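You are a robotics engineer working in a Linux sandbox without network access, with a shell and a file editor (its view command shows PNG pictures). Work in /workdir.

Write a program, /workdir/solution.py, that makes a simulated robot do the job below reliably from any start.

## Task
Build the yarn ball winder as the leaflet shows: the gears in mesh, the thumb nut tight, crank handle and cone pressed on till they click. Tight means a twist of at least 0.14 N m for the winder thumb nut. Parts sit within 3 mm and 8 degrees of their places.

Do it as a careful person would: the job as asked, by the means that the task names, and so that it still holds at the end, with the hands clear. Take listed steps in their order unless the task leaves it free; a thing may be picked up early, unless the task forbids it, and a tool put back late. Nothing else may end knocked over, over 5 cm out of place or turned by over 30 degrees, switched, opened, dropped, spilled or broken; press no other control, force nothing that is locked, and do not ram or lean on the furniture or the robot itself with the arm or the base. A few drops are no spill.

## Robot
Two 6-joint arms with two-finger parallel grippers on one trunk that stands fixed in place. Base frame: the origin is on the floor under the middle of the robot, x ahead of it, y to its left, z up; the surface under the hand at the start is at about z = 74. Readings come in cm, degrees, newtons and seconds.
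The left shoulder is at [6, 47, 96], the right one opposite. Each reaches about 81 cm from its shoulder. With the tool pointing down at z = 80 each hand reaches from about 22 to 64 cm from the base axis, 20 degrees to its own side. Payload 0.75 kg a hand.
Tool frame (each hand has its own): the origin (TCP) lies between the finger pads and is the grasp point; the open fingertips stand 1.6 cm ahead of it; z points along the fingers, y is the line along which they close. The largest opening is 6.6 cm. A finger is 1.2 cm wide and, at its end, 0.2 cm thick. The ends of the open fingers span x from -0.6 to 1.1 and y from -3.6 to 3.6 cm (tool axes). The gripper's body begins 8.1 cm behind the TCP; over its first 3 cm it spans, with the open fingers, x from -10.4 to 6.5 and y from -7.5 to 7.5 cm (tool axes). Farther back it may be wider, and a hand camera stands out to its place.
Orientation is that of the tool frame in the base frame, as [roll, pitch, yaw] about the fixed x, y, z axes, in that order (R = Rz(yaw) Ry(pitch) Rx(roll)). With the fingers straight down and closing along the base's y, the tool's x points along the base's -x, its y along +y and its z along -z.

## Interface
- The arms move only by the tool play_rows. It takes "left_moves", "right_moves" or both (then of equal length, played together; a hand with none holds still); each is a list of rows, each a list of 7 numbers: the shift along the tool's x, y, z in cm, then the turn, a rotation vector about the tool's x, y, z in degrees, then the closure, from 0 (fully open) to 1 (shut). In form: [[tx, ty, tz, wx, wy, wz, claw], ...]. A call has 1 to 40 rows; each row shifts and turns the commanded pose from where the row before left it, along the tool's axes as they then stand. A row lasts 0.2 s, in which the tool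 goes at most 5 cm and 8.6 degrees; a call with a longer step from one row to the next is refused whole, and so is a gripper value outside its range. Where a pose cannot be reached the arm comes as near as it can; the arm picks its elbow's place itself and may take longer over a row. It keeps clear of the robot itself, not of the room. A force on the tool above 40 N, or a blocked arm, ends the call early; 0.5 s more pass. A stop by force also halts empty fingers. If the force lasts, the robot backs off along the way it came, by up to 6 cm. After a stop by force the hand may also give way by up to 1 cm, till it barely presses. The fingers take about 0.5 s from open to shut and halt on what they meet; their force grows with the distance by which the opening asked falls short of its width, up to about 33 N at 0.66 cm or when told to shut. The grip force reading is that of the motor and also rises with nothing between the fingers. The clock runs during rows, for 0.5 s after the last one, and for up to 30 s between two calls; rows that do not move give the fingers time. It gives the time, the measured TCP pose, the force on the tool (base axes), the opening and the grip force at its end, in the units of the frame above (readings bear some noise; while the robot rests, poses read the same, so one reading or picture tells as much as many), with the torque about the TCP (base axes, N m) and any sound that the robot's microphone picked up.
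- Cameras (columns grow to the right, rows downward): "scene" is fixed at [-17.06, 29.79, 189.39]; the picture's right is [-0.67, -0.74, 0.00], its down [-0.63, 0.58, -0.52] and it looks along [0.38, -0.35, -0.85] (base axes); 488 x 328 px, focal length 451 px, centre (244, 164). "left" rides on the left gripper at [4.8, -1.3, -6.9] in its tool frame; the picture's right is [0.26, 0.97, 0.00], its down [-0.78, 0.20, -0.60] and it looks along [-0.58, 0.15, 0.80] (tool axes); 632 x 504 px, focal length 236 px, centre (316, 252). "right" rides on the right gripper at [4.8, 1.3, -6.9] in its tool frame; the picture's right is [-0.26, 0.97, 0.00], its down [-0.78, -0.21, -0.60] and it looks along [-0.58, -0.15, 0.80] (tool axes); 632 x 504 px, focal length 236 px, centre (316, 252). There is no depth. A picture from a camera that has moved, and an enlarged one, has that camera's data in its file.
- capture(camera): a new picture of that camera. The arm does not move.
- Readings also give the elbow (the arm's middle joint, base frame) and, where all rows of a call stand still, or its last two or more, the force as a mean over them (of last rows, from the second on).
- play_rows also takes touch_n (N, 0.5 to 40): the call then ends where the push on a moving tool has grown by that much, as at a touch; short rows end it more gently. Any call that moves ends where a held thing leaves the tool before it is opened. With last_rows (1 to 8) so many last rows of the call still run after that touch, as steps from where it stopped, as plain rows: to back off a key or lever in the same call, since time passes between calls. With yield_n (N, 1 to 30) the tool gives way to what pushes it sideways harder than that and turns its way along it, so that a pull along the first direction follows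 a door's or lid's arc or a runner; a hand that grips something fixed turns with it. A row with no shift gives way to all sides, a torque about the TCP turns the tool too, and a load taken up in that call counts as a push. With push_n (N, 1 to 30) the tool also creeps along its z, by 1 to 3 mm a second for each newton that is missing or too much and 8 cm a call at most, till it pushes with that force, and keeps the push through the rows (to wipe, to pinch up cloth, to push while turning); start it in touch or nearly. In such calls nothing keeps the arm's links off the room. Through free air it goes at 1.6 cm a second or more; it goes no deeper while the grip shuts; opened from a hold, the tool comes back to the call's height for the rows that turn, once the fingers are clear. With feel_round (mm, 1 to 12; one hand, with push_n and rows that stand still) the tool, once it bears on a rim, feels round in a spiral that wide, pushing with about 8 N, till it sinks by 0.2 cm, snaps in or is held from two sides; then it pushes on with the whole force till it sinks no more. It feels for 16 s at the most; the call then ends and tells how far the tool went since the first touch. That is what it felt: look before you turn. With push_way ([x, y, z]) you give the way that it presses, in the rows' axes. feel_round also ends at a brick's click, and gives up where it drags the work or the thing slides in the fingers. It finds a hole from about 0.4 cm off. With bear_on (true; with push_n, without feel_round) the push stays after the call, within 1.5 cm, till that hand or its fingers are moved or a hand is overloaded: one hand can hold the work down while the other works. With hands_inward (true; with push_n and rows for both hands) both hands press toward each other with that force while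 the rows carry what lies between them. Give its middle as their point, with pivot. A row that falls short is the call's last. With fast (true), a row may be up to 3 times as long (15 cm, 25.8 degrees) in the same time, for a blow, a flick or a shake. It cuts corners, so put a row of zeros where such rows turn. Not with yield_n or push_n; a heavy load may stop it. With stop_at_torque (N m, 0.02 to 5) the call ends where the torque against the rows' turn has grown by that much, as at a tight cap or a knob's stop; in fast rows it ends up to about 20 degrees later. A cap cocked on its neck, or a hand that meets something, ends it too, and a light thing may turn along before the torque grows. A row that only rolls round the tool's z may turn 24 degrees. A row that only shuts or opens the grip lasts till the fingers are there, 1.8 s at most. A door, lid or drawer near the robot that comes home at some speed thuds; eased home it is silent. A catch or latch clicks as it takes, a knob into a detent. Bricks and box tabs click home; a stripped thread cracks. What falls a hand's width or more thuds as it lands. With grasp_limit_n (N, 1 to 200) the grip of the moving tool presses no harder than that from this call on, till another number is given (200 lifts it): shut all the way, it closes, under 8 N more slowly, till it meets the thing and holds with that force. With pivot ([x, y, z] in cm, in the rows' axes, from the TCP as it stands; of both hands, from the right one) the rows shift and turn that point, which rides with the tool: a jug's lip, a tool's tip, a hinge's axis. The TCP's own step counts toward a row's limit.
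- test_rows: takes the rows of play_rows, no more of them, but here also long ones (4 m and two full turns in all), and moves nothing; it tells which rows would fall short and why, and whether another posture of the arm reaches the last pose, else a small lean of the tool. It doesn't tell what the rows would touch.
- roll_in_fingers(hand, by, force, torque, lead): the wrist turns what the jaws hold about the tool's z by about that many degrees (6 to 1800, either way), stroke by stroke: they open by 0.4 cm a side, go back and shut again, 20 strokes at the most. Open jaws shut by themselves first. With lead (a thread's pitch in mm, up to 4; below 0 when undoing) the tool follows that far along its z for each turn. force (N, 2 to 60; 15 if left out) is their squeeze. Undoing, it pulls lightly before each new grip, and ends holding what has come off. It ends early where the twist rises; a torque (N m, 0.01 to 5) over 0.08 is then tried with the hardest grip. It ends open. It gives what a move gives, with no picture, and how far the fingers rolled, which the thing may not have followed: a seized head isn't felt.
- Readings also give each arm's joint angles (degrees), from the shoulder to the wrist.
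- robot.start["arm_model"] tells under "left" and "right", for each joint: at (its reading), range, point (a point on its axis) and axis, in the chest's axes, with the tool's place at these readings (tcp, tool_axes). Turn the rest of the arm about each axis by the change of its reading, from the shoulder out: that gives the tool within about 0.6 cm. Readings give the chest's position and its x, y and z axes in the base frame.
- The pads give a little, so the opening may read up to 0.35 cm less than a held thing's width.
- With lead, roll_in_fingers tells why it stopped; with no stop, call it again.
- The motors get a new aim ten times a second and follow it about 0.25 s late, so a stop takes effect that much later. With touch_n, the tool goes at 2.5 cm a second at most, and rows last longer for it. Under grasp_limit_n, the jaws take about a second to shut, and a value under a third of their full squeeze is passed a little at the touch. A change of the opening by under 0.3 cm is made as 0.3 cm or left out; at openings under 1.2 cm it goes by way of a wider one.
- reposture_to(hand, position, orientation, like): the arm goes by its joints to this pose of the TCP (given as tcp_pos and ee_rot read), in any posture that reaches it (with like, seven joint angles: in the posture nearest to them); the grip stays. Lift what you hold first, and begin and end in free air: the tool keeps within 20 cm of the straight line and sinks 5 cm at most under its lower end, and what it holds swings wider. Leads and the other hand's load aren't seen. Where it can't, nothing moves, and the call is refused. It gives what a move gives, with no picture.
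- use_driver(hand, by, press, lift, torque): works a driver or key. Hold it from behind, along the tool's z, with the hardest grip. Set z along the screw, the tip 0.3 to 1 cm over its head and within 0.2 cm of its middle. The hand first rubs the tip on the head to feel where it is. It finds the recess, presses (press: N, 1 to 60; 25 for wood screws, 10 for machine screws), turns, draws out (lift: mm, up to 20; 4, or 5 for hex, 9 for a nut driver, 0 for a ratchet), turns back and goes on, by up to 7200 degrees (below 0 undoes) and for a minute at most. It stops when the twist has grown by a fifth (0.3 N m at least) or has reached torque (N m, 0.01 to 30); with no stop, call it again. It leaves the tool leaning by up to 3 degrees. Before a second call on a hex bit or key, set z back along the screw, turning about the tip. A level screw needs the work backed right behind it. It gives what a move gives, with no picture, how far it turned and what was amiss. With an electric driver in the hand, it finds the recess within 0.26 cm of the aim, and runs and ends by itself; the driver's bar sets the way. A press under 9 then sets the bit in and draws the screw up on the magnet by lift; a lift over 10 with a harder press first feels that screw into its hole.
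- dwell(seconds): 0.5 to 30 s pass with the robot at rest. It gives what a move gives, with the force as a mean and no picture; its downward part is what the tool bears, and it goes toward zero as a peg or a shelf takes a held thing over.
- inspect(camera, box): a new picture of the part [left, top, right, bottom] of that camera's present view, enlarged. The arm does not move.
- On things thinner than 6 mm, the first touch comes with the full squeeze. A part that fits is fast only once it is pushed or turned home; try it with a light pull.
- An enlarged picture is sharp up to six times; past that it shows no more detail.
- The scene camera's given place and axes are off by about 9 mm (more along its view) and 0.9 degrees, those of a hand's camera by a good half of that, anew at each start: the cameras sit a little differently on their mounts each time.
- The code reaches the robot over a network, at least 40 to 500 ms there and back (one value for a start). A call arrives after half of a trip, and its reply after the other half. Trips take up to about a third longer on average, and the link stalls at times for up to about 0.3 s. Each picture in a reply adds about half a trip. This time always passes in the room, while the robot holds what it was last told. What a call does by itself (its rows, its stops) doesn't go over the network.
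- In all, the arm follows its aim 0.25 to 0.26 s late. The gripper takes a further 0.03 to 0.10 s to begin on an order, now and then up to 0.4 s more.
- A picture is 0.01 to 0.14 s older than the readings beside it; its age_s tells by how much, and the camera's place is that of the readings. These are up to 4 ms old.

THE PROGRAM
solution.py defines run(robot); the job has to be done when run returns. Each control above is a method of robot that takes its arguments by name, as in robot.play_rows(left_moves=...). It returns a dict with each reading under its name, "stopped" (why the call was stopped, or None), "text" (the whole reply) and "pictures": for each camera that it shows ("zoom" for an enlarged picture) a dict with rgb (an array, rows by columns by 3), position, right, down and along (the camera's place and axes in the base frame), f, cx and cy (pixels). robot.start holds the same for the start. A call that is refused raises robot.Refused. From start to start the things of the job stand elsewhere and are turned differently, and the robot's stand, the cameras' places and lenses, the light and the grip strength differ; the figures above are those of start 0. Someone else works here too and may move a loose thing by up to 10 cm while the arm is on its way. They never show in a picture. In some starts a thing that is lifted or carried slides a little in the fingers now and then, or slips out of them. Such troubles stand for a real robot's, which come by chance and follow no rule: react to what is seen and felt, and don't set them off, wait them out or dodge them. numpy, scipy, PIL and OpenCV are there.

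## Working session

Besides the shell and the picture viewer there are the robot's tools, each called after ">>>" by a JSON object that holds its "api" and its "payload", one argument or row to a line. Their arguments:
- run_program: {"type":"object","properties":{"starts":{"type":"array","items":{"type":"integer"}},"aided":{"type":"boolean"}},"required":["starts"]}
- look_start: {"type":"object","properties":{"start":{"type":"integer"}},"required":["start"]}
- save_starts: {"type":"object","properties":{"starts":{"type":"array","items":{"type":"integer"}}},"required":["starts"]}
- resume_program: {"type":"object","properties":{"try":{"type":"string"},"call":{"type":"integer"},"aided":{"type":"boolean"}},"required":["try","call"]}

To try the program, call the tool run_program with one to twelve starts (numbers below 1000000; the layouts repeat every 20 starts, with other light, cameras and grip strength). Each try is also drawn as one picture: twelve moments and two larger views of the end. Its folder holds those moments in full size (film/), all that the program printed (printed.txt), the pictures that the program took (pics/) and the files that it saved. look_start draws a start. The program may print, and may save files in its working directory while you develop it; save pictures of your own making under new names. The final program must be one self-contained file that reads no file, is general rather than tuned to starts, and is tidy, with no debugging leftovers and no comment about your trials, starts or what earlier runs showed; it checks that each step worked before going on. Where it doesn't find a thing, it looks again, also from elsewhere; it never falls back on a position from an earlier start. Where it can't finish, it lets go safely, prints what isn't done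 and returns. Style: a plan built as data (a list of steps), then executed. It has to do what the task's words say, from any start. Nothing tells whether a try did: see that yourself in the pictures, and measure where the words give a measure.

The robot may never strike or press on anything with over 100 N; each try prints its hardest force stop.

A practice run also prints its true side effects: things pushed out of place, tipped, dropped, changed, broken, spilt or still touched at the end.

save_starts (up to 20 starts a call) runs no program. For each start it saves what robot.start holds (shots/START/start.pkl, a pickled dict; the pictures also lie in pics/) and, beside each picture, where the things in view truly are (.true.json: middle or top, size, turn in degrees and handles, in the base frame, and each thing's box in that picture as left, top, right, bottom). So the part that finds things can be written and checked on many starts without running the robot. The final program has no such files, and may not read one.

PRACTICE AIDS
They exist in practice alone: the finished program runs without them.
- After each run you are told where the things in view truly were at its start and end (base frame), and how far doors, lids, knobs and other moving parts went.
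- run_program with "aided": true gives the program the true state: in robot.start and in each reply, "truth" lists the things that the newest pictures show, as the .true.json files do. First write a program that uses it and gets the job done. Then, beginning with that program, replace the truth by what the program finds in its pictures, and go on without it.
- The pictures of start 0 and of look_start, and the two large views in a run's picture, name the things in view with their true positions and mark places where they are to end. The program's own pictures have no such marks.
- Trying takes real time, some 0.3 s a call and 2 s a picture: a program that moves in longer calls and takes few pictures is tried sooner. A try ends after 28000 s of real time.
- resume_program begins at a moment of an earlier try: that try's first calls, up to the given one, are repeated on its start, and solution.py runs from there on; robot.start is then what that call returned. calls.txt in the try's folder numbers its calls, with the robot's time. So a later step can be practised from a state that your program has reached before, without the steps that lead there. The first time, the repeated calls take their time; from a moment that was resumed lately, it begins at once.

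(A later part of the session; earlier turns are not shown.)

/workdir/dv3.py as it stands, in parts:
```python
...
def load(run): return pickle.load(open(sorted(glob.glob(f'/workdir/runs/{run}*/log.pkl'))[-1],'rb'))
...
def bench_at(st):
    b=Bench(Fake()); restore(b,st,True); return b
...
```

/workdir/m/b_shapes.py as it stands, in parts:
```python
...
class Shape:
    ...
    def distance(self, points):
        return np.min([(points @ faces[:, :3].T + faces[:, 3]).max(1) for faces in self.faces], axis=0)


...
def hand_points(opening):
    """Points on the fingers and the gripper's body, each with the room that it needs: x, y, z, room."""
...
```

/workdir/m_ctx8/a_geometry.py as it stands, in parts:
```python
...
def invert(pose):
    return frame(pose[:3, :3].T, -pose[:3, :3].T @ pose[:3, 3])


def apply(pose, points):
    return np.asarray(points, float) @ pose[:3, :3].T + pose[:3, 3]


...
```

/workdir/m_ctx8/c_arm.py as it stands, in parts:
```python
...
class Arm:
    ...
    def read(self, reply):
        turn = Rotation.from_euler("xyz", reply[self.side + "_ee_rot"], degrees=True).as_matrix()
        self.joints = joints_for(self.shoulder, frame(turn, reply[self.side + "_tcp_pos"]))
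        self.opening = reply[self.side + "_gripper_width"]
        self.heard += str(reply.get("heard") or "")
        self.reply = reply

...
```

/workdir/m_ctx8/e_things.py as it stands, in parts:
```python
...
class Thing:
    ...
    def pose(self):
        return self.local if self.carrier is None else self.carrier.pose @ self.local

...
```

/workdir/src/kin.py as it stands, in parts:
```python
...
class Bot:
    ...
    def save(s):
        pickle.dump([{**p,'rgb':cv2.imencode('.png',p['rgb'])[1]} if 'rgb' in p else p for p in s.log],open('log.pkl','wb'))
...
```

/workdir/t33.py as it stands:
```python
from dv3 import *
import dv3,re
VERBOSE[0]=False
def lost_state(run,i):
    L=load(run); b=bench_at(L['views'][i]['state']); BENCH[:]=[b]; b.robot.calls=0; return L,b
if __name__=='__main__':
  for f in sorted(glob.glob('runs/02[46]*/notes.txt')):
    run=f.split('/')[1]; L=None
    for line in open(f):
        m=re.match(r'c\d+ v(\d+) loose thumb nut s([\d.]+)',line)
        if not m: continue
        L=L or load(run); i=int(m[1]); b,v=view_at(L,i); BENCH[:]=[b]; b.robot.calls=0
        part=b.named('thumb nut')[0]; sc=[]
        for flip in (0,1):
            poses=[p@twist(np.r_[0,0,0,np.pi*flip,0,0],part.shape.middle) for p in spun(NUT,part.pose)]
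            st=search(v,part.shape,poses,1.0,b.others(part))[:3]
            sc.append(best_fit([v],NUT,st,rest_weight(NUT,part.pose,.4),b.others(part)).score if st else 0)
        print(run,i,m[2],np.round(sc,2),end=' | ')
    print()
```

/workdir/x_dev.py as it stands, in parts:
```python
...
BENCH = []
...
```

```bash
cd /workdir && cat m/k_fastening.py m/l_steps.py m/w_plan.py; cat x_run10.py; sed -n 1,200p runs/037_start81/calls.txt | tail -5; tail -30 runs/037_start81/calls.txt | cut -c1-260; cat runs/037_start81/printed.txt | tail -20
```

```text
# ---------------------------------------------------------------- fastening

NUT_OPENING = 3.8
NUT_TORQUE = 0.28
ROLL_STIFFNESS = 0.15 / DEG


def over_nut(arm, nut, roll):
    """The upright tool pose in which the wrist, at this roll, turns about the nut's axis."""
    tool = frame(rot_y(np.pi), nut.pose[:3, 3] + 2.05 * UP)
    return tool @ frame(rot_z(roll - arm.joints_at(tool)[5]))


def clear_stroke(bench, nut):
    """The first and last roll of the longest stroke in which the hand touches nothing."""
    rolls = np.arange(-150, 151, 10) * DEG
    clear = bench.room(np.array([over_nut(bench.arm, nut, roll) for roll in rolls]), hand_points(NUT_OPENING),
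                       [nut, *bench.named(LARGE_GEAR.name)]) > 0.3
    stretches = np.split(np.arange(len(rolls)), np.flatnonzero(np.diff(clear)) + 1)
    longest = max(stretches, key=lambda stretch: clear[stretch].sum())
    return rolls[longest[0]], rolls[longest[-1]]


def holds_torque(arm):
    """Turns on, a little at a time; returns whether the twist rises well above that of a tight nut."""
    for _ in range(14):
        arm.roll(2.5 * DEG, 1.3 * DEG)
        by_lag = (arm.order[5] - arm.joints[5]) * ROLL_STIFFNESS
        by_motor = arm.reply[arm.side + "_ft_torque"][2]
        note("torque", by_lag, by_motor, arm.joints[5] / DEG)
        if min(by_lag, by_motor) > 0.7 * NUT_TORQUE and by_lag + by_motor > 2 * NUT_TORQUE:
            return True
    return False


def screw_down(bench, nut):
    """Runs the nut down its thread stroke by stroke, and tightens it."""
    arm, height, stopped = bench.arm, nut.local[2, 3] - nut.seat.place[2], False
    first, last = clear_stroke(bench, nut)
    for _ in range(int(9 * 2 * np.pi / (last - first + 0.1)) + 3):
        tool = over_nut(arm, nut, first)
        if np.linalg.norm((arm.pose - tool)[:3, 3]) > 1:
            bench.travel(arm, backed(tool, 3))
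            arm.grip(NUT_OPENING)
        arm.settle(tool, within=0.1, tries=3, step=0.6)
        arm.grip(0)
        if abs(arm.opening - 2.7) > 0.4:
            raise Setback("the fingers have missed the thumb nut")
        if height > nut.seat.catch - 0.15:
            arm.glide(shifted(arm.pose, -0.15 * UP))
        tight = (stopped or height < 0.05) and holds_torque(arm)
        stopped = not tight and arm.roll(last - arm.joints[5], 8 * DEG, stop_at_torque=0.1)
        note("stroke", height, tight, stopped, arm.joints[5] / DEG, arm.opening)
        arm.grip(NUT_OPENING)
        if stopped:
            arm.anchor()
        if tight:
            return withdraw(bench)
        arm.roll(first - arm.joints[5], 22 * DEG)
        height = height_over_seat(bench, nut)
    raise Setback("the thumb nut does not come tight")


def has_clicked(bench):
    return any(word in arm.heard for arm in bench.arms for word in ("snap", "click"))


def press_home(bench, part):
    """Presses on top of the part with the shut fingertips, harder and harder, till it clicks."""
    cost, arm, hand = fingertip_way(bench, part, [top_of(part) + 3 * UP], [top_of(part) - 0.3 * UP], 32)
    if not np.isfinite(cost):
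        raise Setback(f"no hand can press on the {part.name}")
    bench.travel(arm, shifted(hand, top_of(part) + 3 * UP))
    height_over_seat(bench, part)
    bench.travel(arm, shifted(hand, top_of(part) + 3 * UP))
    arm.grip(0)
    arm.settle(shifted(hand, top_of(part) + 0.5 * UP), FINGERTIP, within=0.1, tries=3)
    arm.glide(shifted(hand, top_of(part) - 0.2 * UP), step=0.2)
    for force in (8, 12, 15, 18, 21, 24, 27, 30, 30):
        arm.push(force)
        off = apply(arm.pose, FINGERTIP) - top_of(part)
        note("push", force, off, arm.heard, arm.reply["stopped"])
        if has_clicked(bench) or arm.reply["stopped"] or off[2] < -1.2:
            break
    arm.anchor()
    arm.glide(shifted(hand, top_of(part) + 5 * UP), step=0.6)
    arm.grip(4)
    if not has_clicked(bench):
        raise Setback(f"the {part.name} has not clicked")


# ---------------------------------------------------------------- the steps

def make_room(bench):
    """Moves aside the parts that lie on the base, or that the growing winder would touch or shut in."""
    for _ in range(10):
        if bench.lost:
            seek_missing(bench)
        move = clearing_move(bench, [step.arguments for step in PLAN if step.arguments])
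        if move is None:
            return
        perform(bench, move)


def count_as_fitted(bench, part):
    put_on_seat(bench, part, 0)
    part.fitted = True


def slide_on(bench, kind, seat):
    count_as_fitted(bench, put_on(bench, kind, seat))


def screw_on(bench, kind, seat):
    nut = put_on(bench, kind, seat)
    screw_down(bench, nut)
    if height_over_seat(bench, nut) > 0.3:
        raise Setback("the thumb nut has jammed too high up")
    count_as_fitted(bench, nut)


def press_on(bench, kind, seat):
    part = put_on(bench, kind, seat)
    if not has_clicked(bench):
        press_home(bench, part)
    count_as_fitted(bench, part)


def clear_hands(bench):
    """Puts down whatever is still held, and takes both hands away."""
    arm, part = bench.arm, bench.arm.held
    if part:
        move = move_aside(bench, part)
        if move:
            set_down(bench, move)
        else:
            drop = TABLE - apply(part.pose, part.shape.corners)[:, 2].min()
            arm.glide(shifted(arm.pose, drop * UP), step=0.3)
            let_go(arm, arm.opening + 1)
            withdraw(bench)
    bench.travel(arm, PARKING[arm.side])


# ---------------------------------------------------------------- the plan

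Step = namedtuple("Step", "title action arguments", defaults=((),))

PLAN = [
    Step("find the base and the parts", survey),
    Step("make room around the base", make_room),
    Step("spacer on the plain axle", slide_on, (SPACER, Seat("base", (*PLAIN_AXLE, DECK), 4.17, any_turn))),
    Step("spacer on the threaded axle", slide_on, (SPACER, Seat("base", (*THREADED_AXLE, DECK), 5.1, any_turn))),
    Step("large gear on the threaded axle", slide_on,
         (LARGE_GEAR, Seat("base", (*THREADED_AXLE, DECK + 1), 4.1, pin_outwards))),
    Step("small gear on the plain axle, in mesh", slide_on,
         (SMALL_GEAR, Seat("base", (*PLAIN_AXLE, DECK + 1), 3.17, in_mesh))),
    Step("thumb nut screwed on tight", screw_on,
         (NUT, Seat("base", (*THREADED_AXLE, DECK + 3.87), 1.23, any_turn, catch=0.83, lean=6))),
    Step("crank handle pressed on to the large gear's pin", press_on,
         (CRANK, Seat("large gear", (*CRANK_PIN, 1.2), 2.2, any_turn, catch=0.12))),
    Step("cone pressed on to the small gear", press_on,
         (CONE, Seat("small gear", (0, 0, 2.15), 1.85, any_turn, catch=0.2))),
    Step("yarn guide in its slot", slide_on, (GUIDE, Seat("base", (*MORTISE, DECK), 1.6, either_way))),
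]
LAST_STEP = Step("hands clear", clear_hands)
TRIES = 10


def carry_out(bench, step, after_setback=False):
    """Does the step, trying again after each setback; returns whether it got done."""
    for _ in range(TRIES):
        try:
            if after_setback:
                recover(bench)
            step.action(bench, *step.arguments)
            return True
        except Exception as setback:  # whatever it is, the hands still have to end up clear
            print(f"{step.title}: {setback}")
            note("SETBACK", str(setback)[:150] if isinstance(setback, Setback) else traceback.format_exc())
            after_setback = True
    return False


def run(robot):
    bench = Bench(robot)
    left = list(PLAN)
    while left and carry_out(bench, left[0]):
        left.pop(0)
    if not carry_out(bench, LAST_STEP, after_setback=bool(left)):
        left.append(LAST_STEP)
    print("Not done: " + "; ".join(step.title for step in left) if left else "The winder is built.")

def run(robot):
    bench = begin(robot); VERBOSE[0] = False
    bench.arm.anchor()
    global slides_of
    _slides = slides_of
    for kind, along in ((CRANK, True), (NUT, None), (CONE, True), (SMALL_GEAR, None), (CRANK, False), (CONE, False)):
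        try:
            part = bench.loose(kind)[0]; before = part.middle
            slides_of = lambda b, p: [s for s in _slides(b, p) if along is None or (abs(unit(s) @ p.pose[:3, 2]) > 0.9 if along else abs(unit(s) @ p.pose[:3, 2]) < 0.35)]
            way = way_to_shove(bench, part)
            if not way: print(kind.name, 'no way'); continue
            n = len(NOTES)
            shove(bench, *way); bench.lose(part); seek_missing(bench)
            print(kind.name, along, way[0].side, round(lean_of(way[1])), 'shift', (way[2]-way[1])[:3,3], 'moved', [p.middle - before for p in bench.loose(kind)])
            print('   ', *[l.split('drag')[1] for l in NOTES[n:] if 'drag' in l][:2])
        except Exception:
            traceback.print_exc(file=__import__('sys').stdout, limit=-3); recover(bench)
    dump(bench)
196 414.8 s play_rows
197 414.9 s inspect
198 420.5 s play_rows
199 421.6 s play_rows
200 421.7 s inspect
231 569.2 s play_rows
232 574.9 s play_rows
233 576.3 s play_rows
234 577.8 s play_rows
235 579.1 s play_rows
236 580.3 s play_rows
237 582.4 s play_rows
238 587.3 s play_rows
239 592.1 s play_rows
240 597.1 s play_rows
241 599.4 s play_rows
242 599.5 s inspect
243 604.9 s play_rows
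244 606.0 s play_rows
245 606.1 s inspect
246 618.7 s play_rows
247 625.2 s play_rows
248 626.5 s play_rows
249 627.9 s play_rows
250 629.2 s play_rows
251 630.4 s play_rows
252 632.3 s play_rows
253 637.6 s play_rows
254 642.5 s play_rows
255 650.2 s play_rows
256 651.7 s play_rows
257 651.9 s inspect
258 657.2 s play_rows
259 658.3 s play_rows
260 658.5 s inspect
  File "solution.py", line 504, in follow
    self.play(orders, rest)
    ~~~~~~~~~^^^^^^^^^^^^^^
  File "solution.py", line 481, in play
    raise Setback(f"the {self.side} arm {why}")
<run_path>.Setback: the right arm stopped in row 3 (right hand): the force on the tool passed its limit at 41 N (the readings are from after the stop); the commanded pose is now the measured one
Traceback (most recent call last):
  File "solution.py", line 1218, in go
    arm.follow(eased(corners, (3 if arm.held else 4) * DEG), rest=2)
    ~~~~~~~~~~^^^^^^^^^^^^^^^^^^^^^^^^^^^^^^^^^^^^^^^^^^^^^^^^^^^^^^
  File "solution.py", line 504, in follow
    self.play(orders, rest)
    ~~~~~~~~~^^^^^^^^^^^^^^
  File "solution.py", line 481, in play
    raise Setback(f"the {self.side} arm {why}")
<run_path>.Setback: the right arm stopped in row 22 (right hand): the force on the tool passed its limit at 40 N (the readings are from after the stop); the commanded pose is now the measured one
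crank handle False left 0 shift [-1.85  3.2   0.  ] moved [array([-1.5 ,  2.39,  0.  ])]
     [ 0.04 -0.02  0.15] [-5.7  6.6  3.4]  [ 0.   -0.08 -0.36] [ 6.4 -9.  -3.5]
cone False right 8 shift [3.2  1.85 0.  ] moved [array([0.42, 6.44, 0.  ])]
     [-0.41 -0.19 -0.31] [-20.8  -7.8  15.6]  [-0.37 -0.03 -0.36] [-7.7 -5.4 16.5]
```

```bash
cd /workdir && cat t51.py; python t51.py 037_start81 216 232 | cut -c1-250; python t51.py 037_start81 245 256 | cut -c1-250; head -30 runs/037_start81/printed.txt | cut -c1-200
```

```text
from t33 import *
L=load(sys.argv[1]); lo,hi=int(sys.argv[2]),int(sys.argv[3])
for c,name,kw,r in L['trace']:
    if lo<=c<=hi:
        side='left' if 'left_moves' in kw or kw.get('hand')=='left' else 'right'
        rows=np.array(kw.get(side+'_moves',np.zeros((1,7))))
        print(c,name,side,len(rows),'sum',rows[:,:6].sum(0),'pos',np.array(r[side+'_tcp_pos']),'q',np.array(r[side+'_joint angles']) if side+'_joint angles' in r else [k for k in r if 'joint' in k],'F',r[side+'_wrist_force'],r['stopped'], r['text'][:0])
217 play_rows left 21 sum [ 24.42    0.859 -12.424  -6.752   9.255 -85.54 ] pos [ 26.9   33.27 106.2 ] q [ 33.6 -20.3   0.  110.4  -0.4  90.4  17.3] F [6.6, -4.9, 2.3] None 
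218 play_rows right 28 sum [ -27.712  -15.667   29.496    4.675    3.211 -135.291] pos [ 58.03 -15.81  80.18] q [  32.5   62.3    0.    36.5   -4.8   76.3 -113.6] F [-11.4, -7.8, 14.8] None 
219 play_rows right 2 sum [0. 0. 0. 0. 0. 0.] pos [ 58.51 -16.25  80.19] q [  31.9   62.4    0.    36.5   -4.8   75.9 -113.9] F [-0.1, -2.4, 13.5] None 
220 play_rows right 6 sum [-0.825  0.507  2.995 -1.328 -1.12   0.481] pos [ 59.22 -16.04  80.18] q [  31.7   62.7    0.    36.    -4.9   74.1 -113.4] F [-5.8, -6.8, 30.0] None 
221 play_rows right 6 sum [-1.214  0.313  1.092 -1.539 -1.024 -0.591] pos [ 59.19 -16.01  80.16] q [  31.8   62.7    0.    36.1   -5.    74.  -113. ] F [-2.0, -6.9, 36.6] None 
222 play_rows right 6 sum [-1.173  0.337  1.091 -1.592 -1.067 -1.254] pos [ 58.98 -15.8   80.3 ] q [  32.    62.6    0.    36.    -4.9   74.5 -112.8] F [-13.2, -8.3, -0.3] stopped in row 3 (right hand): the force on the tool passed its limit at 41 N 
223 reposture_to right 1 sum [0. 0. 0. 0. 0. 0.] pos [ 59.04 -15.96  80.2 ] q [  31.9   62.6    0.    36.1   -5.    74.4 -112.8] F [-9.7, -6.7, 6.0] None 
224 reposture_to right 1 sum [0. 0. 0. 0. 0. 0.] pos [ 59.08 -15.95  80.18] q [  31.9   62.6    0.    36.1   -5.    74.3 -112.8] F [9.6, 6.1, 8.5] None 
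225 play_rows right 2 sum [0. 0. 0. 0. 0. 0.] pos [ 59.05 -15.81  80.22] q [  32.    62.6    0.    36.1   -5.1   74.2 -112.8] F [-2.6, -1.6, 8.9] None 
226 play_rows right 16 sum [-2.97  -0.879 -8.447  0.364 -1.387 -2.397] pos [ 55.63 -14.05  85.29] q [  34.8   57.2    0.    36.7   -3.7   82.7 -113. ] F [3.4, 1.3, -6.1] None 
227 play_rows right 25 sum [ -6.31   -4.322  14.144  11.874 -25.097 107.55 ] pos [58.85 -7.69 76.1 ] q [ 34.3  64.3   0.   43.8  10.1  49.6 -27.6] F [9.0, 5.7, -1.2] stopped in row 22 (right hand): the force on the tool passed its limit at 40 N (the 
228 reposture_to right 1 sum [0. 0. 0. 0. 0. 0.] pos [58.84 -7.69 76.1 ] q [ 34.3  64.3   0.   43.8  10.   49.6 -27.4] F [-0.4, -1.0, 7.6] None 
229 reposture_to right 1 sum [0. 0. 0. 0. 0. 0.] pos [58.85 -7.69 76.1 ] q [ 34.3  64.3   0.   43.8  10.   49.5 -27.4] F [-2.0, -1.4, 8.9] None 
230 play_rows right 16 sum [ 0.518  1.989 -7.631 -1.908  1.183  0.024] pos [54.75 -9.75 80.33] q [ 34.5  51.2   0.   60.6  11.5  50.1 -28.5] F [14.4, 10.7, -6.5] None 
231 play_rows right 24 sum [ 33.958  -1.057 -27.777   3.175  21.547  45.227] pos [ 25.74 -35.15 105.21] q [ 27.6 -22.4   0.  114.1   3.9  91.4  13.9] F [6.9, 3.7, 2.6] None 
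232 play_rows left 25 sum [-23.989  -3.768  27.448   0.571  -1.209 105.772] pos [35.69 11.54 78.74] q [ 50.2  35.9   0.   91.1  -0.3  53.3 -71.4] F [-6.6, 7.6, 2.7] None 
246 play_rows left 24 sum [ -3.099  -5.156 -13.664 -16.053  29.314 -75.185] pos [ 26.99  33.16 106.05] q [ 33.5 -20.2   0.  110.6  -0.1  89.8  17.3] F [1.6, 0.1, -4.3] None 
247 play_rows right 29 sum [-19.95   24.077  26.48   -9.4     4.4   122.123] pos [ 55.44 -24.23  76.81] q [ 21.2  50.8   0.   66.6  11.2  61.  124.8] F [-12.4, -4.2, 3.4] None 
248 play_rows right 2 sum [0. 0. 0. 0. 0. 0.] pos [ 55.46 -24.23  76.77] q [ 21.2  50.9   0.   66.5  11.2  61.  125.1] F [-12.6, -6.0, 3.0] None 
249 play_rows right 4 sum [ 0.161  0.69  -0.677 -2.621  0.791 -1.108] pos [ 56.1  -24.42  76.46] q [ 21.1  50.9   0.   67.2  10.2  58.4 125. ] F [12.1, 3.4, -2.7] None 
250 play_rows right 3 sum [ 0.763  0.425 -0.845 -0.617  1.345 -0.049] pos [ 56.4  -24.09  76.92] q [ 21.1  50.9   0.   66.4  10.8  58.7 124.6] F [-2.0, -0.5, -5.3] None 
251 play_rows right 3 sum [-0.399 -0.132  0.112 -0.013 -0.566  0.612] pos [ 56.26 -24.21  76.72] q [ 21.1  50.7   0.   67.2  10.8  57.9 124.7] F [17.0, 6.8, -6.5] None 
252 play_rows right 6 sum [-0.917 -0.224  3.032  1.388 -1.397 -0.329] pos [ 56.09 -24.37  75.82] q [ 21.   51.9   0.   66.5  10.7  58.5 124.8] F [-20.8, -7.8, 15.6] None 
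253 play_rows right 23 sum [ 3.762  1.288  0.566  0.512 -0.034 -1.273] pos [ 59.31 -22.35  75.79] q [ 21.8  61.1   0.   47.8   9.5  68.1 127. ] F [-7.7, -5.4, 16.5] None 
254 play_rows right 21 sum [-0.993  0.089 -5.901 -1.956  1.858  0.753] pos [ 58.2  -23.28  79.01] q [ 21.3  53.    0.   57.8  10.   64.7 125.9] F [16.4, 6.6, -5.8] None 
255 play_rows right 35 sum [   8.64    -5.993  -18.685  -11.276   -0.211 -155.778] pos [ 48.06 -32.54  91.5 ] q [   9.3    5.8    0.   128.3   90.6   21.9 -106.7] F [9.5, 2.0, -4.5] None 
256 play_rows right 2 sum [0. 0. 0. 0. 0. 0.] pos [ 48.06 -32.59  91.5 ] q [   9.2    5.8    0.   128.4   90.6   21.9 -107.1] F [7.5, 2.0, -1.9] None 
crank handle True left 0 shift [2.85 4.94 0.  ] moved [array([ 2.69,  3.81, -0.  ])]
     [ 0.05 -0.04 -0.04] [-3.6  5.5  3. ]  [-0.68 -0.23 -0.38] [  4.7 -11.4  -2.8]
thumb nut None left 0 shift [-2.85  4.94  0.  ] moved [array([-2.38,  3.76, -0.  ])]
     [ 0.26 -0.05  0.47] [-6.9  9.7  3.1]  [ 0.14 -0.4   0.17] [  8.4 -11.7  -0.7]
Traceback (most recent call last):
  File "solution.py", line 521, in glide
    self.follow(np.clip(path, JOINT_LOW - 7 * DEG, JOINT_HIGH + 7 * DEG))
    ~~~~~~~~~~~^^^^^^^^^^^^^^^^^^^^^^^^^^^^^^^^^^^^^^^^^^^^^^^^^^^^^^^^^^
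  File "solution.py", line 504, in follow
    self.play(orders, rest)
    ~~~~~~~~~^^^^^^^^^^^^^^
  File "solution.py", line 481, in play
    raise Setback(f"the {self.side} arm {why}")
<run_path>.Setback: the right arm stopped in row 3 (right hand): the force on the tool passed its limit at 41 N (the readings are from after the stop); the commanded pose is now the measured one
Traceback (most recent call last):
  File "solution.py", line 1218, in go
    arm.follow(eased(corners, (3 if arm.held else 4) * DEG), rest=2)
    ~~~~~~~~~~^^^^^^^^^^^^^^^^^^^^^^^^^^^^^^^^^^^^^^^^^^^^^^^^^^^^^^
  File "solution.py", line 504, in follow
    self.play(orders, rest)
    ~~~~~~~~~^^^^^^^^^^^^^^
  File "solution.py", line 481, in play
    raise Setback(f"the {self.side} arm {why}")
<run_path>.Setback: the right arm stopped in row 22 (right hand): the force on the tool passed its limit at 40 N (the readings are from after the stop); the commanded pose is now the measured one
crank handle False left 0 shift [-1.85  3.2   0.  ] moved [array([-1.5 ,  2.39,  0.  ])]
     [ 0.04 -0.02  0.15] [-5.7  6.6  3.4]  [ 0.   -0.08 -0.36] [ 6.4 -9.  -3.5]
cone False right 8 shift [3.2  1.85 0.  ] moved [array([0.42, 6.44, 0.  ])]
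     [-0.41 -0.19 -0.31] [-20.8  -7.8  15.6]  [-0.37 -0.03 -0.36] [-7.7 -5.4 16.5]
```

```bash
cd /workdir && ls runs/037_start81; cat x_dev.py | head -80; cut -c1-300 x_state.py | head -30; python - <<'E'
import json,glob
for f in sorted(glob.glob('runs/037_start81/*.json'))[:5]: print(f)
E
```

```text
calls.txt
film
film.png
log.pkl
notes.txt
pics
printed.txt
solution.py


# ================= development only
import pickle, time, traceback, base64, zlib
LOG = []
SEATS = [step.arguments for step in PLAN if step.arguments]
np.set_printoptions(precision=2, suppress=True, linewidth=200)
_View_init = View.__init__
TRUTH = {}
def _view_init(self, arm, picture):
    _View_init(self, arm, picture)
    if not getattr(arm.robot, 'is_dev', False): return
    self.number = len(LOG)
    rgb = np.asarray(picture['rgb']).clip(0, 255).astype(np.uint8)
    LOG.append(dict(side=arm.side, joints=arm.joints, opening=arm.opening, errors=arm.errors, f=picture['f'], cx=picture['cx'], cy=picture['cy'], call=arm.robot.calls,
                    rgb=cv2.imencode('.jpg', rgb, [1, 95, cv2.IMWRITE_JPEG_SAMPLING_FACTOR, cv2.IMWRITE_JPEG_SAMPLING_FACTOR_444])[1],
                    state=state_of(BENCH[0]) if BENCH else None, truth=arm.robot.truth))
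View.__init__ = _view_init
BENCH = []
KINDS = {k: v for k, v in globals().items() if isinstance(v, Kind)}
def state_of(bench):
    ids = {id(t): i for i, t in enumerate(bench.things)}; ids.update({id(a): a.side for a in bench.arms}); ids[id(None)] = None
    return dict(things=[dict(kind=[k for k, v in KINDS.items() if v is t.kind][0], local=t.local, pose=t.pose, fitted=t.fitted, seat=[i for i, (k, s) in enumerate(SEATS) if s is t.seat], carrier=ids.get(id(t.carrier))) for t in bench.things], home=bench.home, edge=bench.edge, floor=bench.floor, arm=bench.arms.index(bench.arm),
                arms=[dict({k: getattr(a, k) for k in ('errors', 'falling', 'claw', 'order', 'given_mount', 'shoulder', 'joints', 'opening')}, lag=a.lag.copy(), held=ids.get(id(a.held))) for a in bench.arms])
def restore(bench, st, offline=False):
    bench.things = [Thing(KINDS[t['kind']], t['local']) for t in st['things']]
    arms = {a.side: a for a in bench.arms}
    for th, t in zip(bench.things, st['things']):
        th.fitted = t['fitted']; th.seat = SEATS[t['seat'][0]][1] if t.get('seat') else None; c = t['carrier']
        th.carrier = None if c is None else arms[c] if isinstance(c, str) else bench.things[c]
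    bench.arm = bench.arms[st.get('arm', 0)]; bench.home = st['home']; bench.floor = st['floor']; bench.edge = st.get('edge') or (st['home'][0, 3] - 22.5 if st['home'] is not None else None); bench.base = (bench.named('base') or [None])[0]
    for a, d in zip(bench.arms, st['arms']):
        for k, v in d.items():
            if offline or k not in ('joints', 'opening'): setattr(a, k, v)
        a.held = None if d['held'] is None else bench.things[d['held']]
class DevRobot:
    is_dev = True
    def __init__(self, robot, calls=0):
        self.r = robot; self.start = robot.start; self.Refused = robot.Refused; self.calls = calls; self.truth = robot.start.get('truth'); self.trace = []
    def __getattr__(self, name):
        f = getattr(self.r, name)
        def call(**kw):
            self.calls += 1
            r = f(**kw)
            if r.get('truth'): self.truth = [t for t in r['truth'] if 'size' in t]
            if name not in ('inspect', 'capture'): self.trace.append((self.calls, name, kw, {k: v for k, v in r.items() if k not in ('pictures', 'truth')}))
            return r
        return call
STATES = {}
def mark(bench, name):
    STATES[name] = (bench.robot.calls, state_of(bench))
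def dump(bench):
    pickle.dump(dict(views=LOG, states=STATES, trace=bench.robot.trace, lens={s: {k: (v if k != 'rgb' else np.shape(v)) for k, v in bench.robot.start['pictures'][s].items()} for s in ('left', 'right')}), open('log.pkl', 'wb')); open('notes.txt', 'w').write('\n'.join(NOTES))
def note(tag, *a):
    out = []
    for x in a:
        if isinstance(x, Thing): th = x; out.append(x.name)
        elif isinstance(x, Fit):
            d = difference(x.pose, th.pose, th.middle); out.append(f"s{x.score:.2f} n{x.count} d{d[:3]} {np.round(d[3:]/DEG,1)}")
        elif isinstance(x, float): out.append(f"{x:.2f}")
        else: out.append(str(np.round(x, 2)) if isinstance(x, (np.ndarray, list)) else str(x))
    b = BENCH[0] if BENCH else None
    if VERBOSE[0]: print(f"c{b.robot.calls if b else 0} v{len(LOG)-1} {tag}", *out)
    NOTES.append(f"c{b.robot.calls if b else 0} v{len(LOG)-1} {tag} " + ' '.join(out))
VERBOSE = [True]; NOTES = []
def begin(robot):
    """A bench, restored from the embedded state if there is one."""
    st = globals().get('RESUME')
    if st is None:
        bench = Bench(DevRobot(robot)); BENCH.append(bench); return bench
    st = pickle.loads(zlib.decompress(base64.b64decode(st)))
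    dev = DevRobot(robot, st['calls']); dev.start = dict(robot.start, pictures={s: dict(p, rgb=np.zeros(p['rgb'], np.uint8)) for s, p in st['lens'].items()})
    if 'left_tcp_pos' not in dev.start: dev.start = dict(robot.dwell(seconds=0.5), pictures=dev.start['pictures']); dev.calls += 1
    bench = Bench(dev); BENCH.append(bench); restore(bench, st['state']); return bench

RESUME = 'eJytmAlUU0cXx1kSNlGoYpEq4EIVtaKiCGjIvLAImLCD4MoSAi8SCE0CAlJFqAj14fpEZZF+AopWReuuwESkLiAaKZVNJUZAkE0oLtQC3yMJPfZIMT2nwzl5eTd33vvPb+69M0MC6eD+yUrS9h1uipGZgRwOH6dfx8h8QaCAhQ8b1QQoOyKUj2/ATYdvSWHsiGAc0/J0s3Xz9rd3sKPjGJnDJXri2JcRUeGRsWb+TC6PZRYexRGwA3m8wFgc0/bnsZjcCL6AF8UU4AeIHlJPHFOPCJa5HMDpSj
```

```bash
cd /workdir && head -40 runs/034_start81/notes.txt | cut -c1-200; grep -n "cone" runs/034_start81/notes.txt | head; cat t33.py | head -30; cat runs/034_start81/printed.txt | tail -5 | cut -c1-400
```

```text
c0 v-1 STEP find the base and the parts
c30 v13 leaf 0.31 [80. -9.]
c57 v26 edge 25.75 1
c57 v26 found large gear 0.91 [ 55.75 -37.6   75.7 ] 0.00
c57 v26 found holder 0.82 [54.25 12.42 75.6 ] 0.00
c57 v26 found yarn guide 0.89 [55.01 15.32 79.75] 0.00
c57 v26 found small gear 0.93 [59.64 -2.31 76.  ] 0.00
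c57 v26 found cone 0.86 [ 61.   -21.    76.49] 102.00
c57 v26 found spacer 1.00 [ 59.69 -14.29  74.5 ] 0.00
c57 v26 found spacer 0.92 [42.72  9.13 74.5 ] 0.00
c57 v26 found thumb nut 0.93 [37.28  3.75 74.61] 0.00
c57 v26 found crank handle 0.92 [31.88 10.08 74.91] 87.30
c57 v26 STEP make room around the base
c57 v26 STEP spacer on the plain axle
c57 v26 move spacer left take table 16 16 1.23 3.50 [42.72  9.13 74.5 ] [36.  -4.5 74. ] 0
c62 v27 loose spacer s0.78 n113 d[-0.04  0.09  0.03] [-0.   0.1  0. ]
c64 v28 loose spacer s0.78 n112 d[-0.01 -0.02 -0.  ] [ 0.  -0.1  0. ]
c65 v28 arrive [-0.07 -0.03  0.01]
c66 v28 grip 2.05 2.20
c68 v29 held spacer s0.80 n77 d[ 0.03 -0.1   0.01] [-0.  0.  0.]
c68 v29 move spacer left held table 15 16 0.96 3.30 [42.65  9.13 75.54] [36.  -4.5 74. ] 0
c70 v30 held spacer s0.79 n77 d[-0.  0.  0.] [ 0.1  0.  -0. ]
c72 v30 down [-0.    0.06 -0.  ] [ 0.05 -0.18  0.08]
c76 v31 loose spacer s0.79 n113 d[ 0.02  0.01 -0.01] [ 0.1 -0.   0. ]
c76 v31 move spacer right take seat 8 8 0.64 3.50 [36.02 -4.49 74.49] [48.37 -9.62 75.97] 0
c81 v32 loose spacer s0.85 n113 d[ 0.08 -0.17  0.06] [ 0.1 -0.1 -0.1]
c83 v33 loose spacer s0.77 n112 d[-0.    0.01 -0.02] [-0.2 -0.1 -0.2]
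c84 v33 arrive [ 0.04 -0.02  0.04]
c85 v33 grip 2.05 2.20
c87 v34 held spacer s0.77 n78 d[ 0.19 -0.06  0.04] [-0.  -0.3 -0. ]
c87 v34 move spacer right held seat 8 8 0.42 3.30 [36.08 -4.95 75.4 ] [48.37 -9.62 75.97] 0
c89 v35 held spacer s0.81 n78 d[ 0.  0. -0.] [0.1 0.1 0. ]
c90 v36 base base s0.74 n127 d[-0.02 -0.07  0.03] [0.1 0.1 0.1]
c90 v36 miss [ 0.05 -0.14  0.25] [-0.13  0.05  0.69]
c91 v36 lined [0.02 0.04 4.55]
c93 v37 held spacer s0.80 n78 d[-0. -0.  0.] [ 0. -0.  0.]
c94 v38 base base s0.76 n114 d[ 0.02  0.02 -0.  ] [-0.   0.1 -0. ]
c94 v38 lower 3.52 [-0.02 -0.05  3.68] [ 0.07 -0.15  0.39] [1.2 0.8 3.5]
c96 v39 held spacer s0.82 n60 d[ 0.    0.   -0.01] [ 0. -0. -0.]
c97 v40 base base s0.72 n78 d[-0.04  0.02  0.03] [0.1 0.4 0. ]
8:c57 v26 found cone 0.86 [ 61.   -21.    76.49] 102.00
281:c433 v148 STEP cone pressed on to the small gear
282:c433 v148 move cone right take table 22 12 5.41 4.72 [ 61.   -21.    76.49] [ 53.18 -48.27  77.42] 102
283:c437 v149 loose cone s0.69 n116 d[-0.29 -0.08  0.04] [0.5 0.2 7.1]
284:c439 v150 loose cone s0.65 n114 d[ 0.01 -0.   -0.01] [-0.3 -0.2 -0.1]
287:c443 v151 held cone s0.63 n68 d[-0.01  0.02 -0.  ] [-0.  -0.1 -0.2]
288:c443 v151 move cone right held table 22 12 4.85 4.50 [ 60.67 -21.05  77.77] [ 53.18 -48.27  77.42] 102
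289:c445 v152 held cone s0.58 n68 d[0.   0.   0.01] [0. 0. 0.]
291:c451 v153 loose cone s0.72 n114 d[0.43 0.22 0.  ] [0.4 0.2 1.3]
292:c451 v153 move cone right take table 50 52 2.07 4.72 [ 51.43 -44.28  76.5 ] [ 51.  -44.5  74. ] 0
from dv3 import *
import dv3,re
VERBOSE[0]=False
def lost_state(run,i):
    L=load(run); b=bench_at(L['views'][i]['state']); BENCH[:]=[b]; b.robot.calls=0; return L,b
if __name__=='__main__':
  for f in sorted(glob.glob('runs/02[46]*/notes.txt')):
    run=f.split('/')[1]; L=None
    for line in open(f):
        m=re.match(r'c\d+ v(\d+) loose thumb nut s([\d.]+)',line)
        if not m: continue
        L=L or load(run); i=int(m[1]); b,v=view_at(L,i); BENCH[:]=[b]; b.robot.calls=0
        part=b.named('thumb nut')[0]; sc=[]
        for flip in (0,1):
            poses=[p@twist(np.r_[0,0,0,np.pi*flip,0,0],part.shape.middle) for p in spun(NUT,part.pose)]
            st=search(v,part.shape,poses,1.0,b.others(part))[:3]
            sc.append(best_fit([v],NUT,st,rest_weight(NUT,part.pose,.4),b.others(part)).score if st else 0)
        print(run,i,m[2],np.round(sc,2),end=' | ')
    print()
['the thumb nut is not where it was', ''] LEFT 0 calls 545 views 185 cpu 191 MB 474
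```

View /workdir/runs/037_start81/film.png

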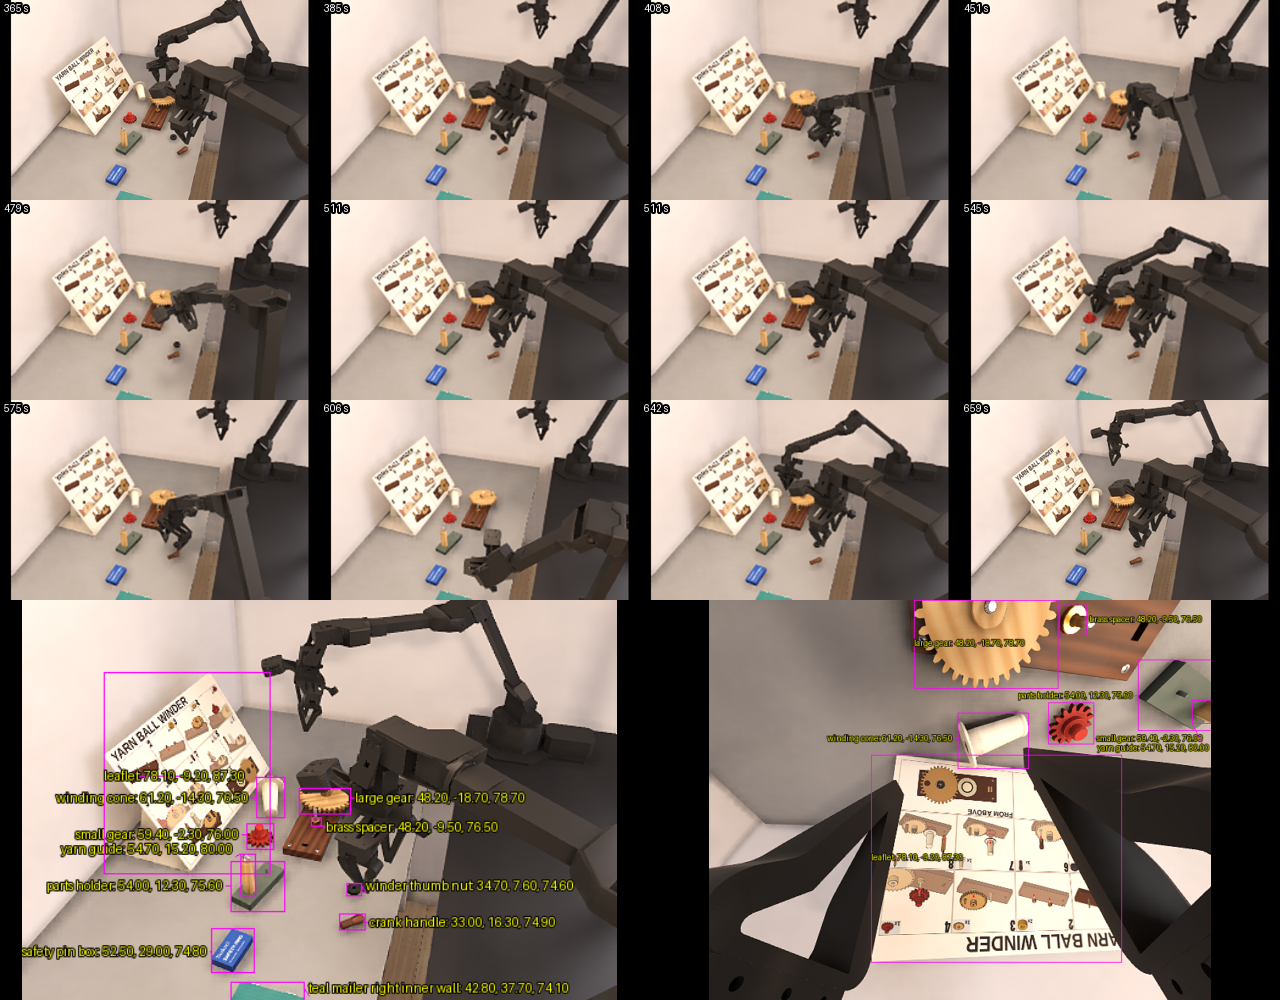

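```bash
cd /workdir && ls runs/037_start81/film; cat > t82.py <<'E'
from t33 import *
L=load('037_start81')
b=bench_at(L['views'][3]['state']); BENCH[:]=[b]; b.robot.calls=0
for t in b.things: print(t.name, t.middle, t.pose[:3,2])
arm=b.arms[0]
for c,name,kw,r in L['trace']:
    if c in (218,220,221,227,252,253):
        arm.read(r); pts=hand_points(round(arm.opening,1)); P=apply(arm.pose,pts[:,:3])
        print(c,'tcp',arm.pose[:3,3],'x',arm.pose[:3,0],'z',arm.pose[:3,2],'open',arm.opening,'T',r['right_ft_torque'],'F',r['right_wrist_force'], 'elbow', r['right_elbow'])
        for t in b.things:
            d=t.shape.distance(apply(invert(t.pose),P))-pts[:,3]
            if d.min()<3: print('    ',t.name,round(d.min(),2),pts[d.argmin()],P[d.argmin()])
E
python t82.py; grep -n "LEAFLET" m/*.py | head; grep -n "def hand_points" -A32 m/b_shapes.py m/e_things.py | cut -c1-170
```

```text
00_365s.png
01_385s.png
02_408s.png
03_451s.png
04_479s.png
05_511s.png
06_511s.png
07_545s.png
08_575s.png
09_606s.png
10_642s.png
11_659s.png
robot's deck [-0.75  0.   82.  ] [0. 0. 1.]
base [ 48.371 -12.666  77.478] [-0.001 -0.001  1.   ]
leaflet [79.734 -8.898 87.283] [ 0.003 -0.005  1.   ]
large gear [ 48.386 -18.877  78.672] [-0.001 -0.001  1.   ]
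holder [54.248 12.424 75.6  ] [-0. -0.  1.]
yarn guide [55.013 15.324 79.75 ] [-0. -0.  1.]
small gear [59.642 -2.308 76.   ] [-0.  0.  1.]
cone [ 61.004 -20.999  76.495] [-0.385  0.899 -0.208]
spacer [ 48.388 -18.874  76.472] [-0.001 -0.001  1.   ]
spacer [48.364 -9.64  76.482] [-0.001 -0.001  1.   ]
crank handle [34.561 13.893 74.905] [-0.766 -0.641  0.047]
218 tcp [ 58.13  -15.636  80.218] x [ 0.854 -0.496  0.157] z [ 0.147 -0.059 -0.987] open 4.18 T [-0.47, 0.13, -0.01] F [-11.4, -7.8, 14.8] elbow [30.78, -31.29, 104.7]
     large gear 1.14 [-0.816  2.744  0.8    0.12 ] [ 56.182 -17.656  79.239]
     cone 1.58 [0.9  2.1  1.6  0.08] [ 58.087 -17.997  78.733]
220 tcp [ 59.305 -15.846  80.222] x [ 0.843 -0.509  0.176] z [ 0.181 -0.039 -0.983] open 0.0 T [-0.33, -0.24, 0.06] F [-5.8, -6.8, 30.0] elbow [31.0, -31.61, 104.5]
     large gear 2.7 [-1.302  1.418 -1.     0.21 ] [ 57.308 -16.364  80.891]
     cone 0.83 [-0.6   0.3   1.6   0.08] [ 58.938 -15.86   78.526]
221 tcp [ 59.276 -15.815  80.202] x [ 0.84  -0.513  0.176] z [ 0.181 -0.04  -0.983] open 0.0 T [-0.12, -0.57, 0.03] F [-2.0, -6.9, 36.6] elbow [31.0, -31.51, 104.49]
     large gear 2.68 [-1.302  1.418 -1.     0.21 ] [ 57.275 -16.323  80.871]
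     cone 0.83 [-0.6   0.3   1.6   0.08] [ 58.908 -15.828  78.507]
227 tcp [58.645 -7.359 75.936] x [-0.436 -0.811 -0.39 ] z [ 0.262  0.3   -0.917] open 1.01 T [0.0, -0.26, -0.02] F [9.0, 5.7, -1.2] elbow [30.49, -30.3, 103.62]
     base 0.94 [ 3.5  7.5 -8.1  0.4] [48.54  -8.861 81.389]
     large gear 0.78 [ 6.5  2.5 -6.5  0.4] [ 51.956 -13.325  79.162]
     small gear 0.57 [-0.816  1.144  0.8    0.12 ] [58.226 -5.883 75.427]
     cone 1.78 [ 5.5 -2.5 -6.5  0.4] [ 56.696 -15.024  79.961]
252 tcp [ 56.073 -24.271  75.629] x [0.263 0.956 0.126] z [ 0.014  0.127 -0.992] open 0.0 T [-0.03, -0.1, -0.04] F [-20.8, -7.8, 15.6] elbow [31.52, -37.19, 109.8]
     base 1.04 [-1.518 -1.762 -1.8    0.25 ] [ 53.948 -25.488  77.258]
     large gear 0.2 [ 0.912 -2.149 -2.7    0.295] [ 54.202 -23.176  78.465]
     cone 0.69 [ 1.11   3.095 -4.9    0.405] [ 59.282 -24.645  80.566]
253 tcp [ 59.308 -22.252  75.588] x [0.259 0.958 0.118] z [ 0.015  0.119 -0.993] open 0.0 T [-0.13, 0.3, 0.05] F [-7.7, -5.4, 16.5] elbow [33.09, -36.19, 105.32]
     base 2.99 [-2.031 -2.579 -3.7    0.345] [ 56.235 -23.969  79.063]
     large gear 1.78 [ 1.002 -2.579 -3.7    0.345] [ 57.022 -21.062  79.423]
     cone -1.83 [ 1.446  1.418 -1.     0.21 ] [ 61.037 -21.353  76.73 ]
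m/e_things.py:36:LEAFLET = Kind("leaflet", leaflet_shape(), CREAM, 12, UPRIGHT, np.arange(-115, -64, 3) * DEG)
m/f_finding.py:267:                      for x in range(56, 94) for y in range(-38, 12) for heading in LEAFLET.spins])
m/f_finding.py:270:        rim = face + size * (LEAFLET.shape.points - face)
m/f_finding.py:275:    return fit([view], LEAFLET.shape, pose, rest_weight(LEAFLET, pose), slack=0.7).pose if steps.max() > 0.1 else None
m/h_looking.py:108:                          for card in bench.named(LEAFLET.name))
m/h_looking.py:173:    bench.things += [bench.base] + ([] if leaflet is None else [Thing(LEAFLET, leaflet)])
m/b_shapes.py:225:def hand_points(opening):
m/b_shapes.py-226-    """Points on the fingers and the gripper's body, each with the room that it needs: x, y, z, room."""
m/b_shapes.py-227-    points = []
m/b_shapes.py-228-    for back in (0, 0.4, 0.8, 1.3, 1.9, 2.6, 3.4, 4.3, 5.3, 6.5, 8):
m/b_shapes.py-229-        for x in np.linspace(max(-0.6 - 0.27 * back, -2.6), 0.9 + 0.21 * back, 3 if back < 3 else 5):
m/b_shapes.py-230-            for y in np.linspace(0.1 * min(back, 4), 0.3 + 0.43 * back, 2 if back < 3 else 4):
m/b_shapes.py-231-                points += [[x, side * (opening / 2 + y), 1.6 - back, 0.08 + 0.05 * back] for side in (-1, 1)]
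m/b_shapes.py-232-    for box in (((-3.5, 3.5), (-7.5, 7.5), (-11, -8.1)), ((-10.4, -3.5), (-3, 3), (-14, -8.1)),
m/b_shapes.py-233-                ((3.5, 6.5), (-2.5, 2.5), (-11, -6.5)), ((-3.5, 3.5), (-3.5, 3.5), (-22, -12))):
m/b_shapes.py-234-        xs, ys, zs = [np.linspace(low, high, int((high - low) / 1.4) + 2) for low, high in box]
m/b_shapes.py-235-        points += [[x, y, z, 0.4] for x in xs for y in ys for z in zs
m/b_shapes.py-236-                   if x in box[0] or y in box[1] or z in box[2]]
m/b_shapes.py-237-    return np.array(points)
m/b_shapes.py-238-
```

```bash
cd /workdir && python - <<'E'
from PIL import Image
import glob
fs=sorted(glob.glob('runs/037_start81/film/*.png'))
ims=[Image.open(f) for f in fs]; print(ims[0].size)
W,H=ims[0].size
out=Image.new('RGB',(4*330,2*330))
for k,i in enumerate((0,3,5,6,7,8,9,11)):
    out.paste(ims[i].crop((int(W*.3),int(H*.32),int(W*.6),int(H*.32+W*.3))).resize((330,330),Image.LANCZOS),((k%4)*330,(k//4)*330))
out.save('v/m.png')
E
```

```text
(640, 400)
```

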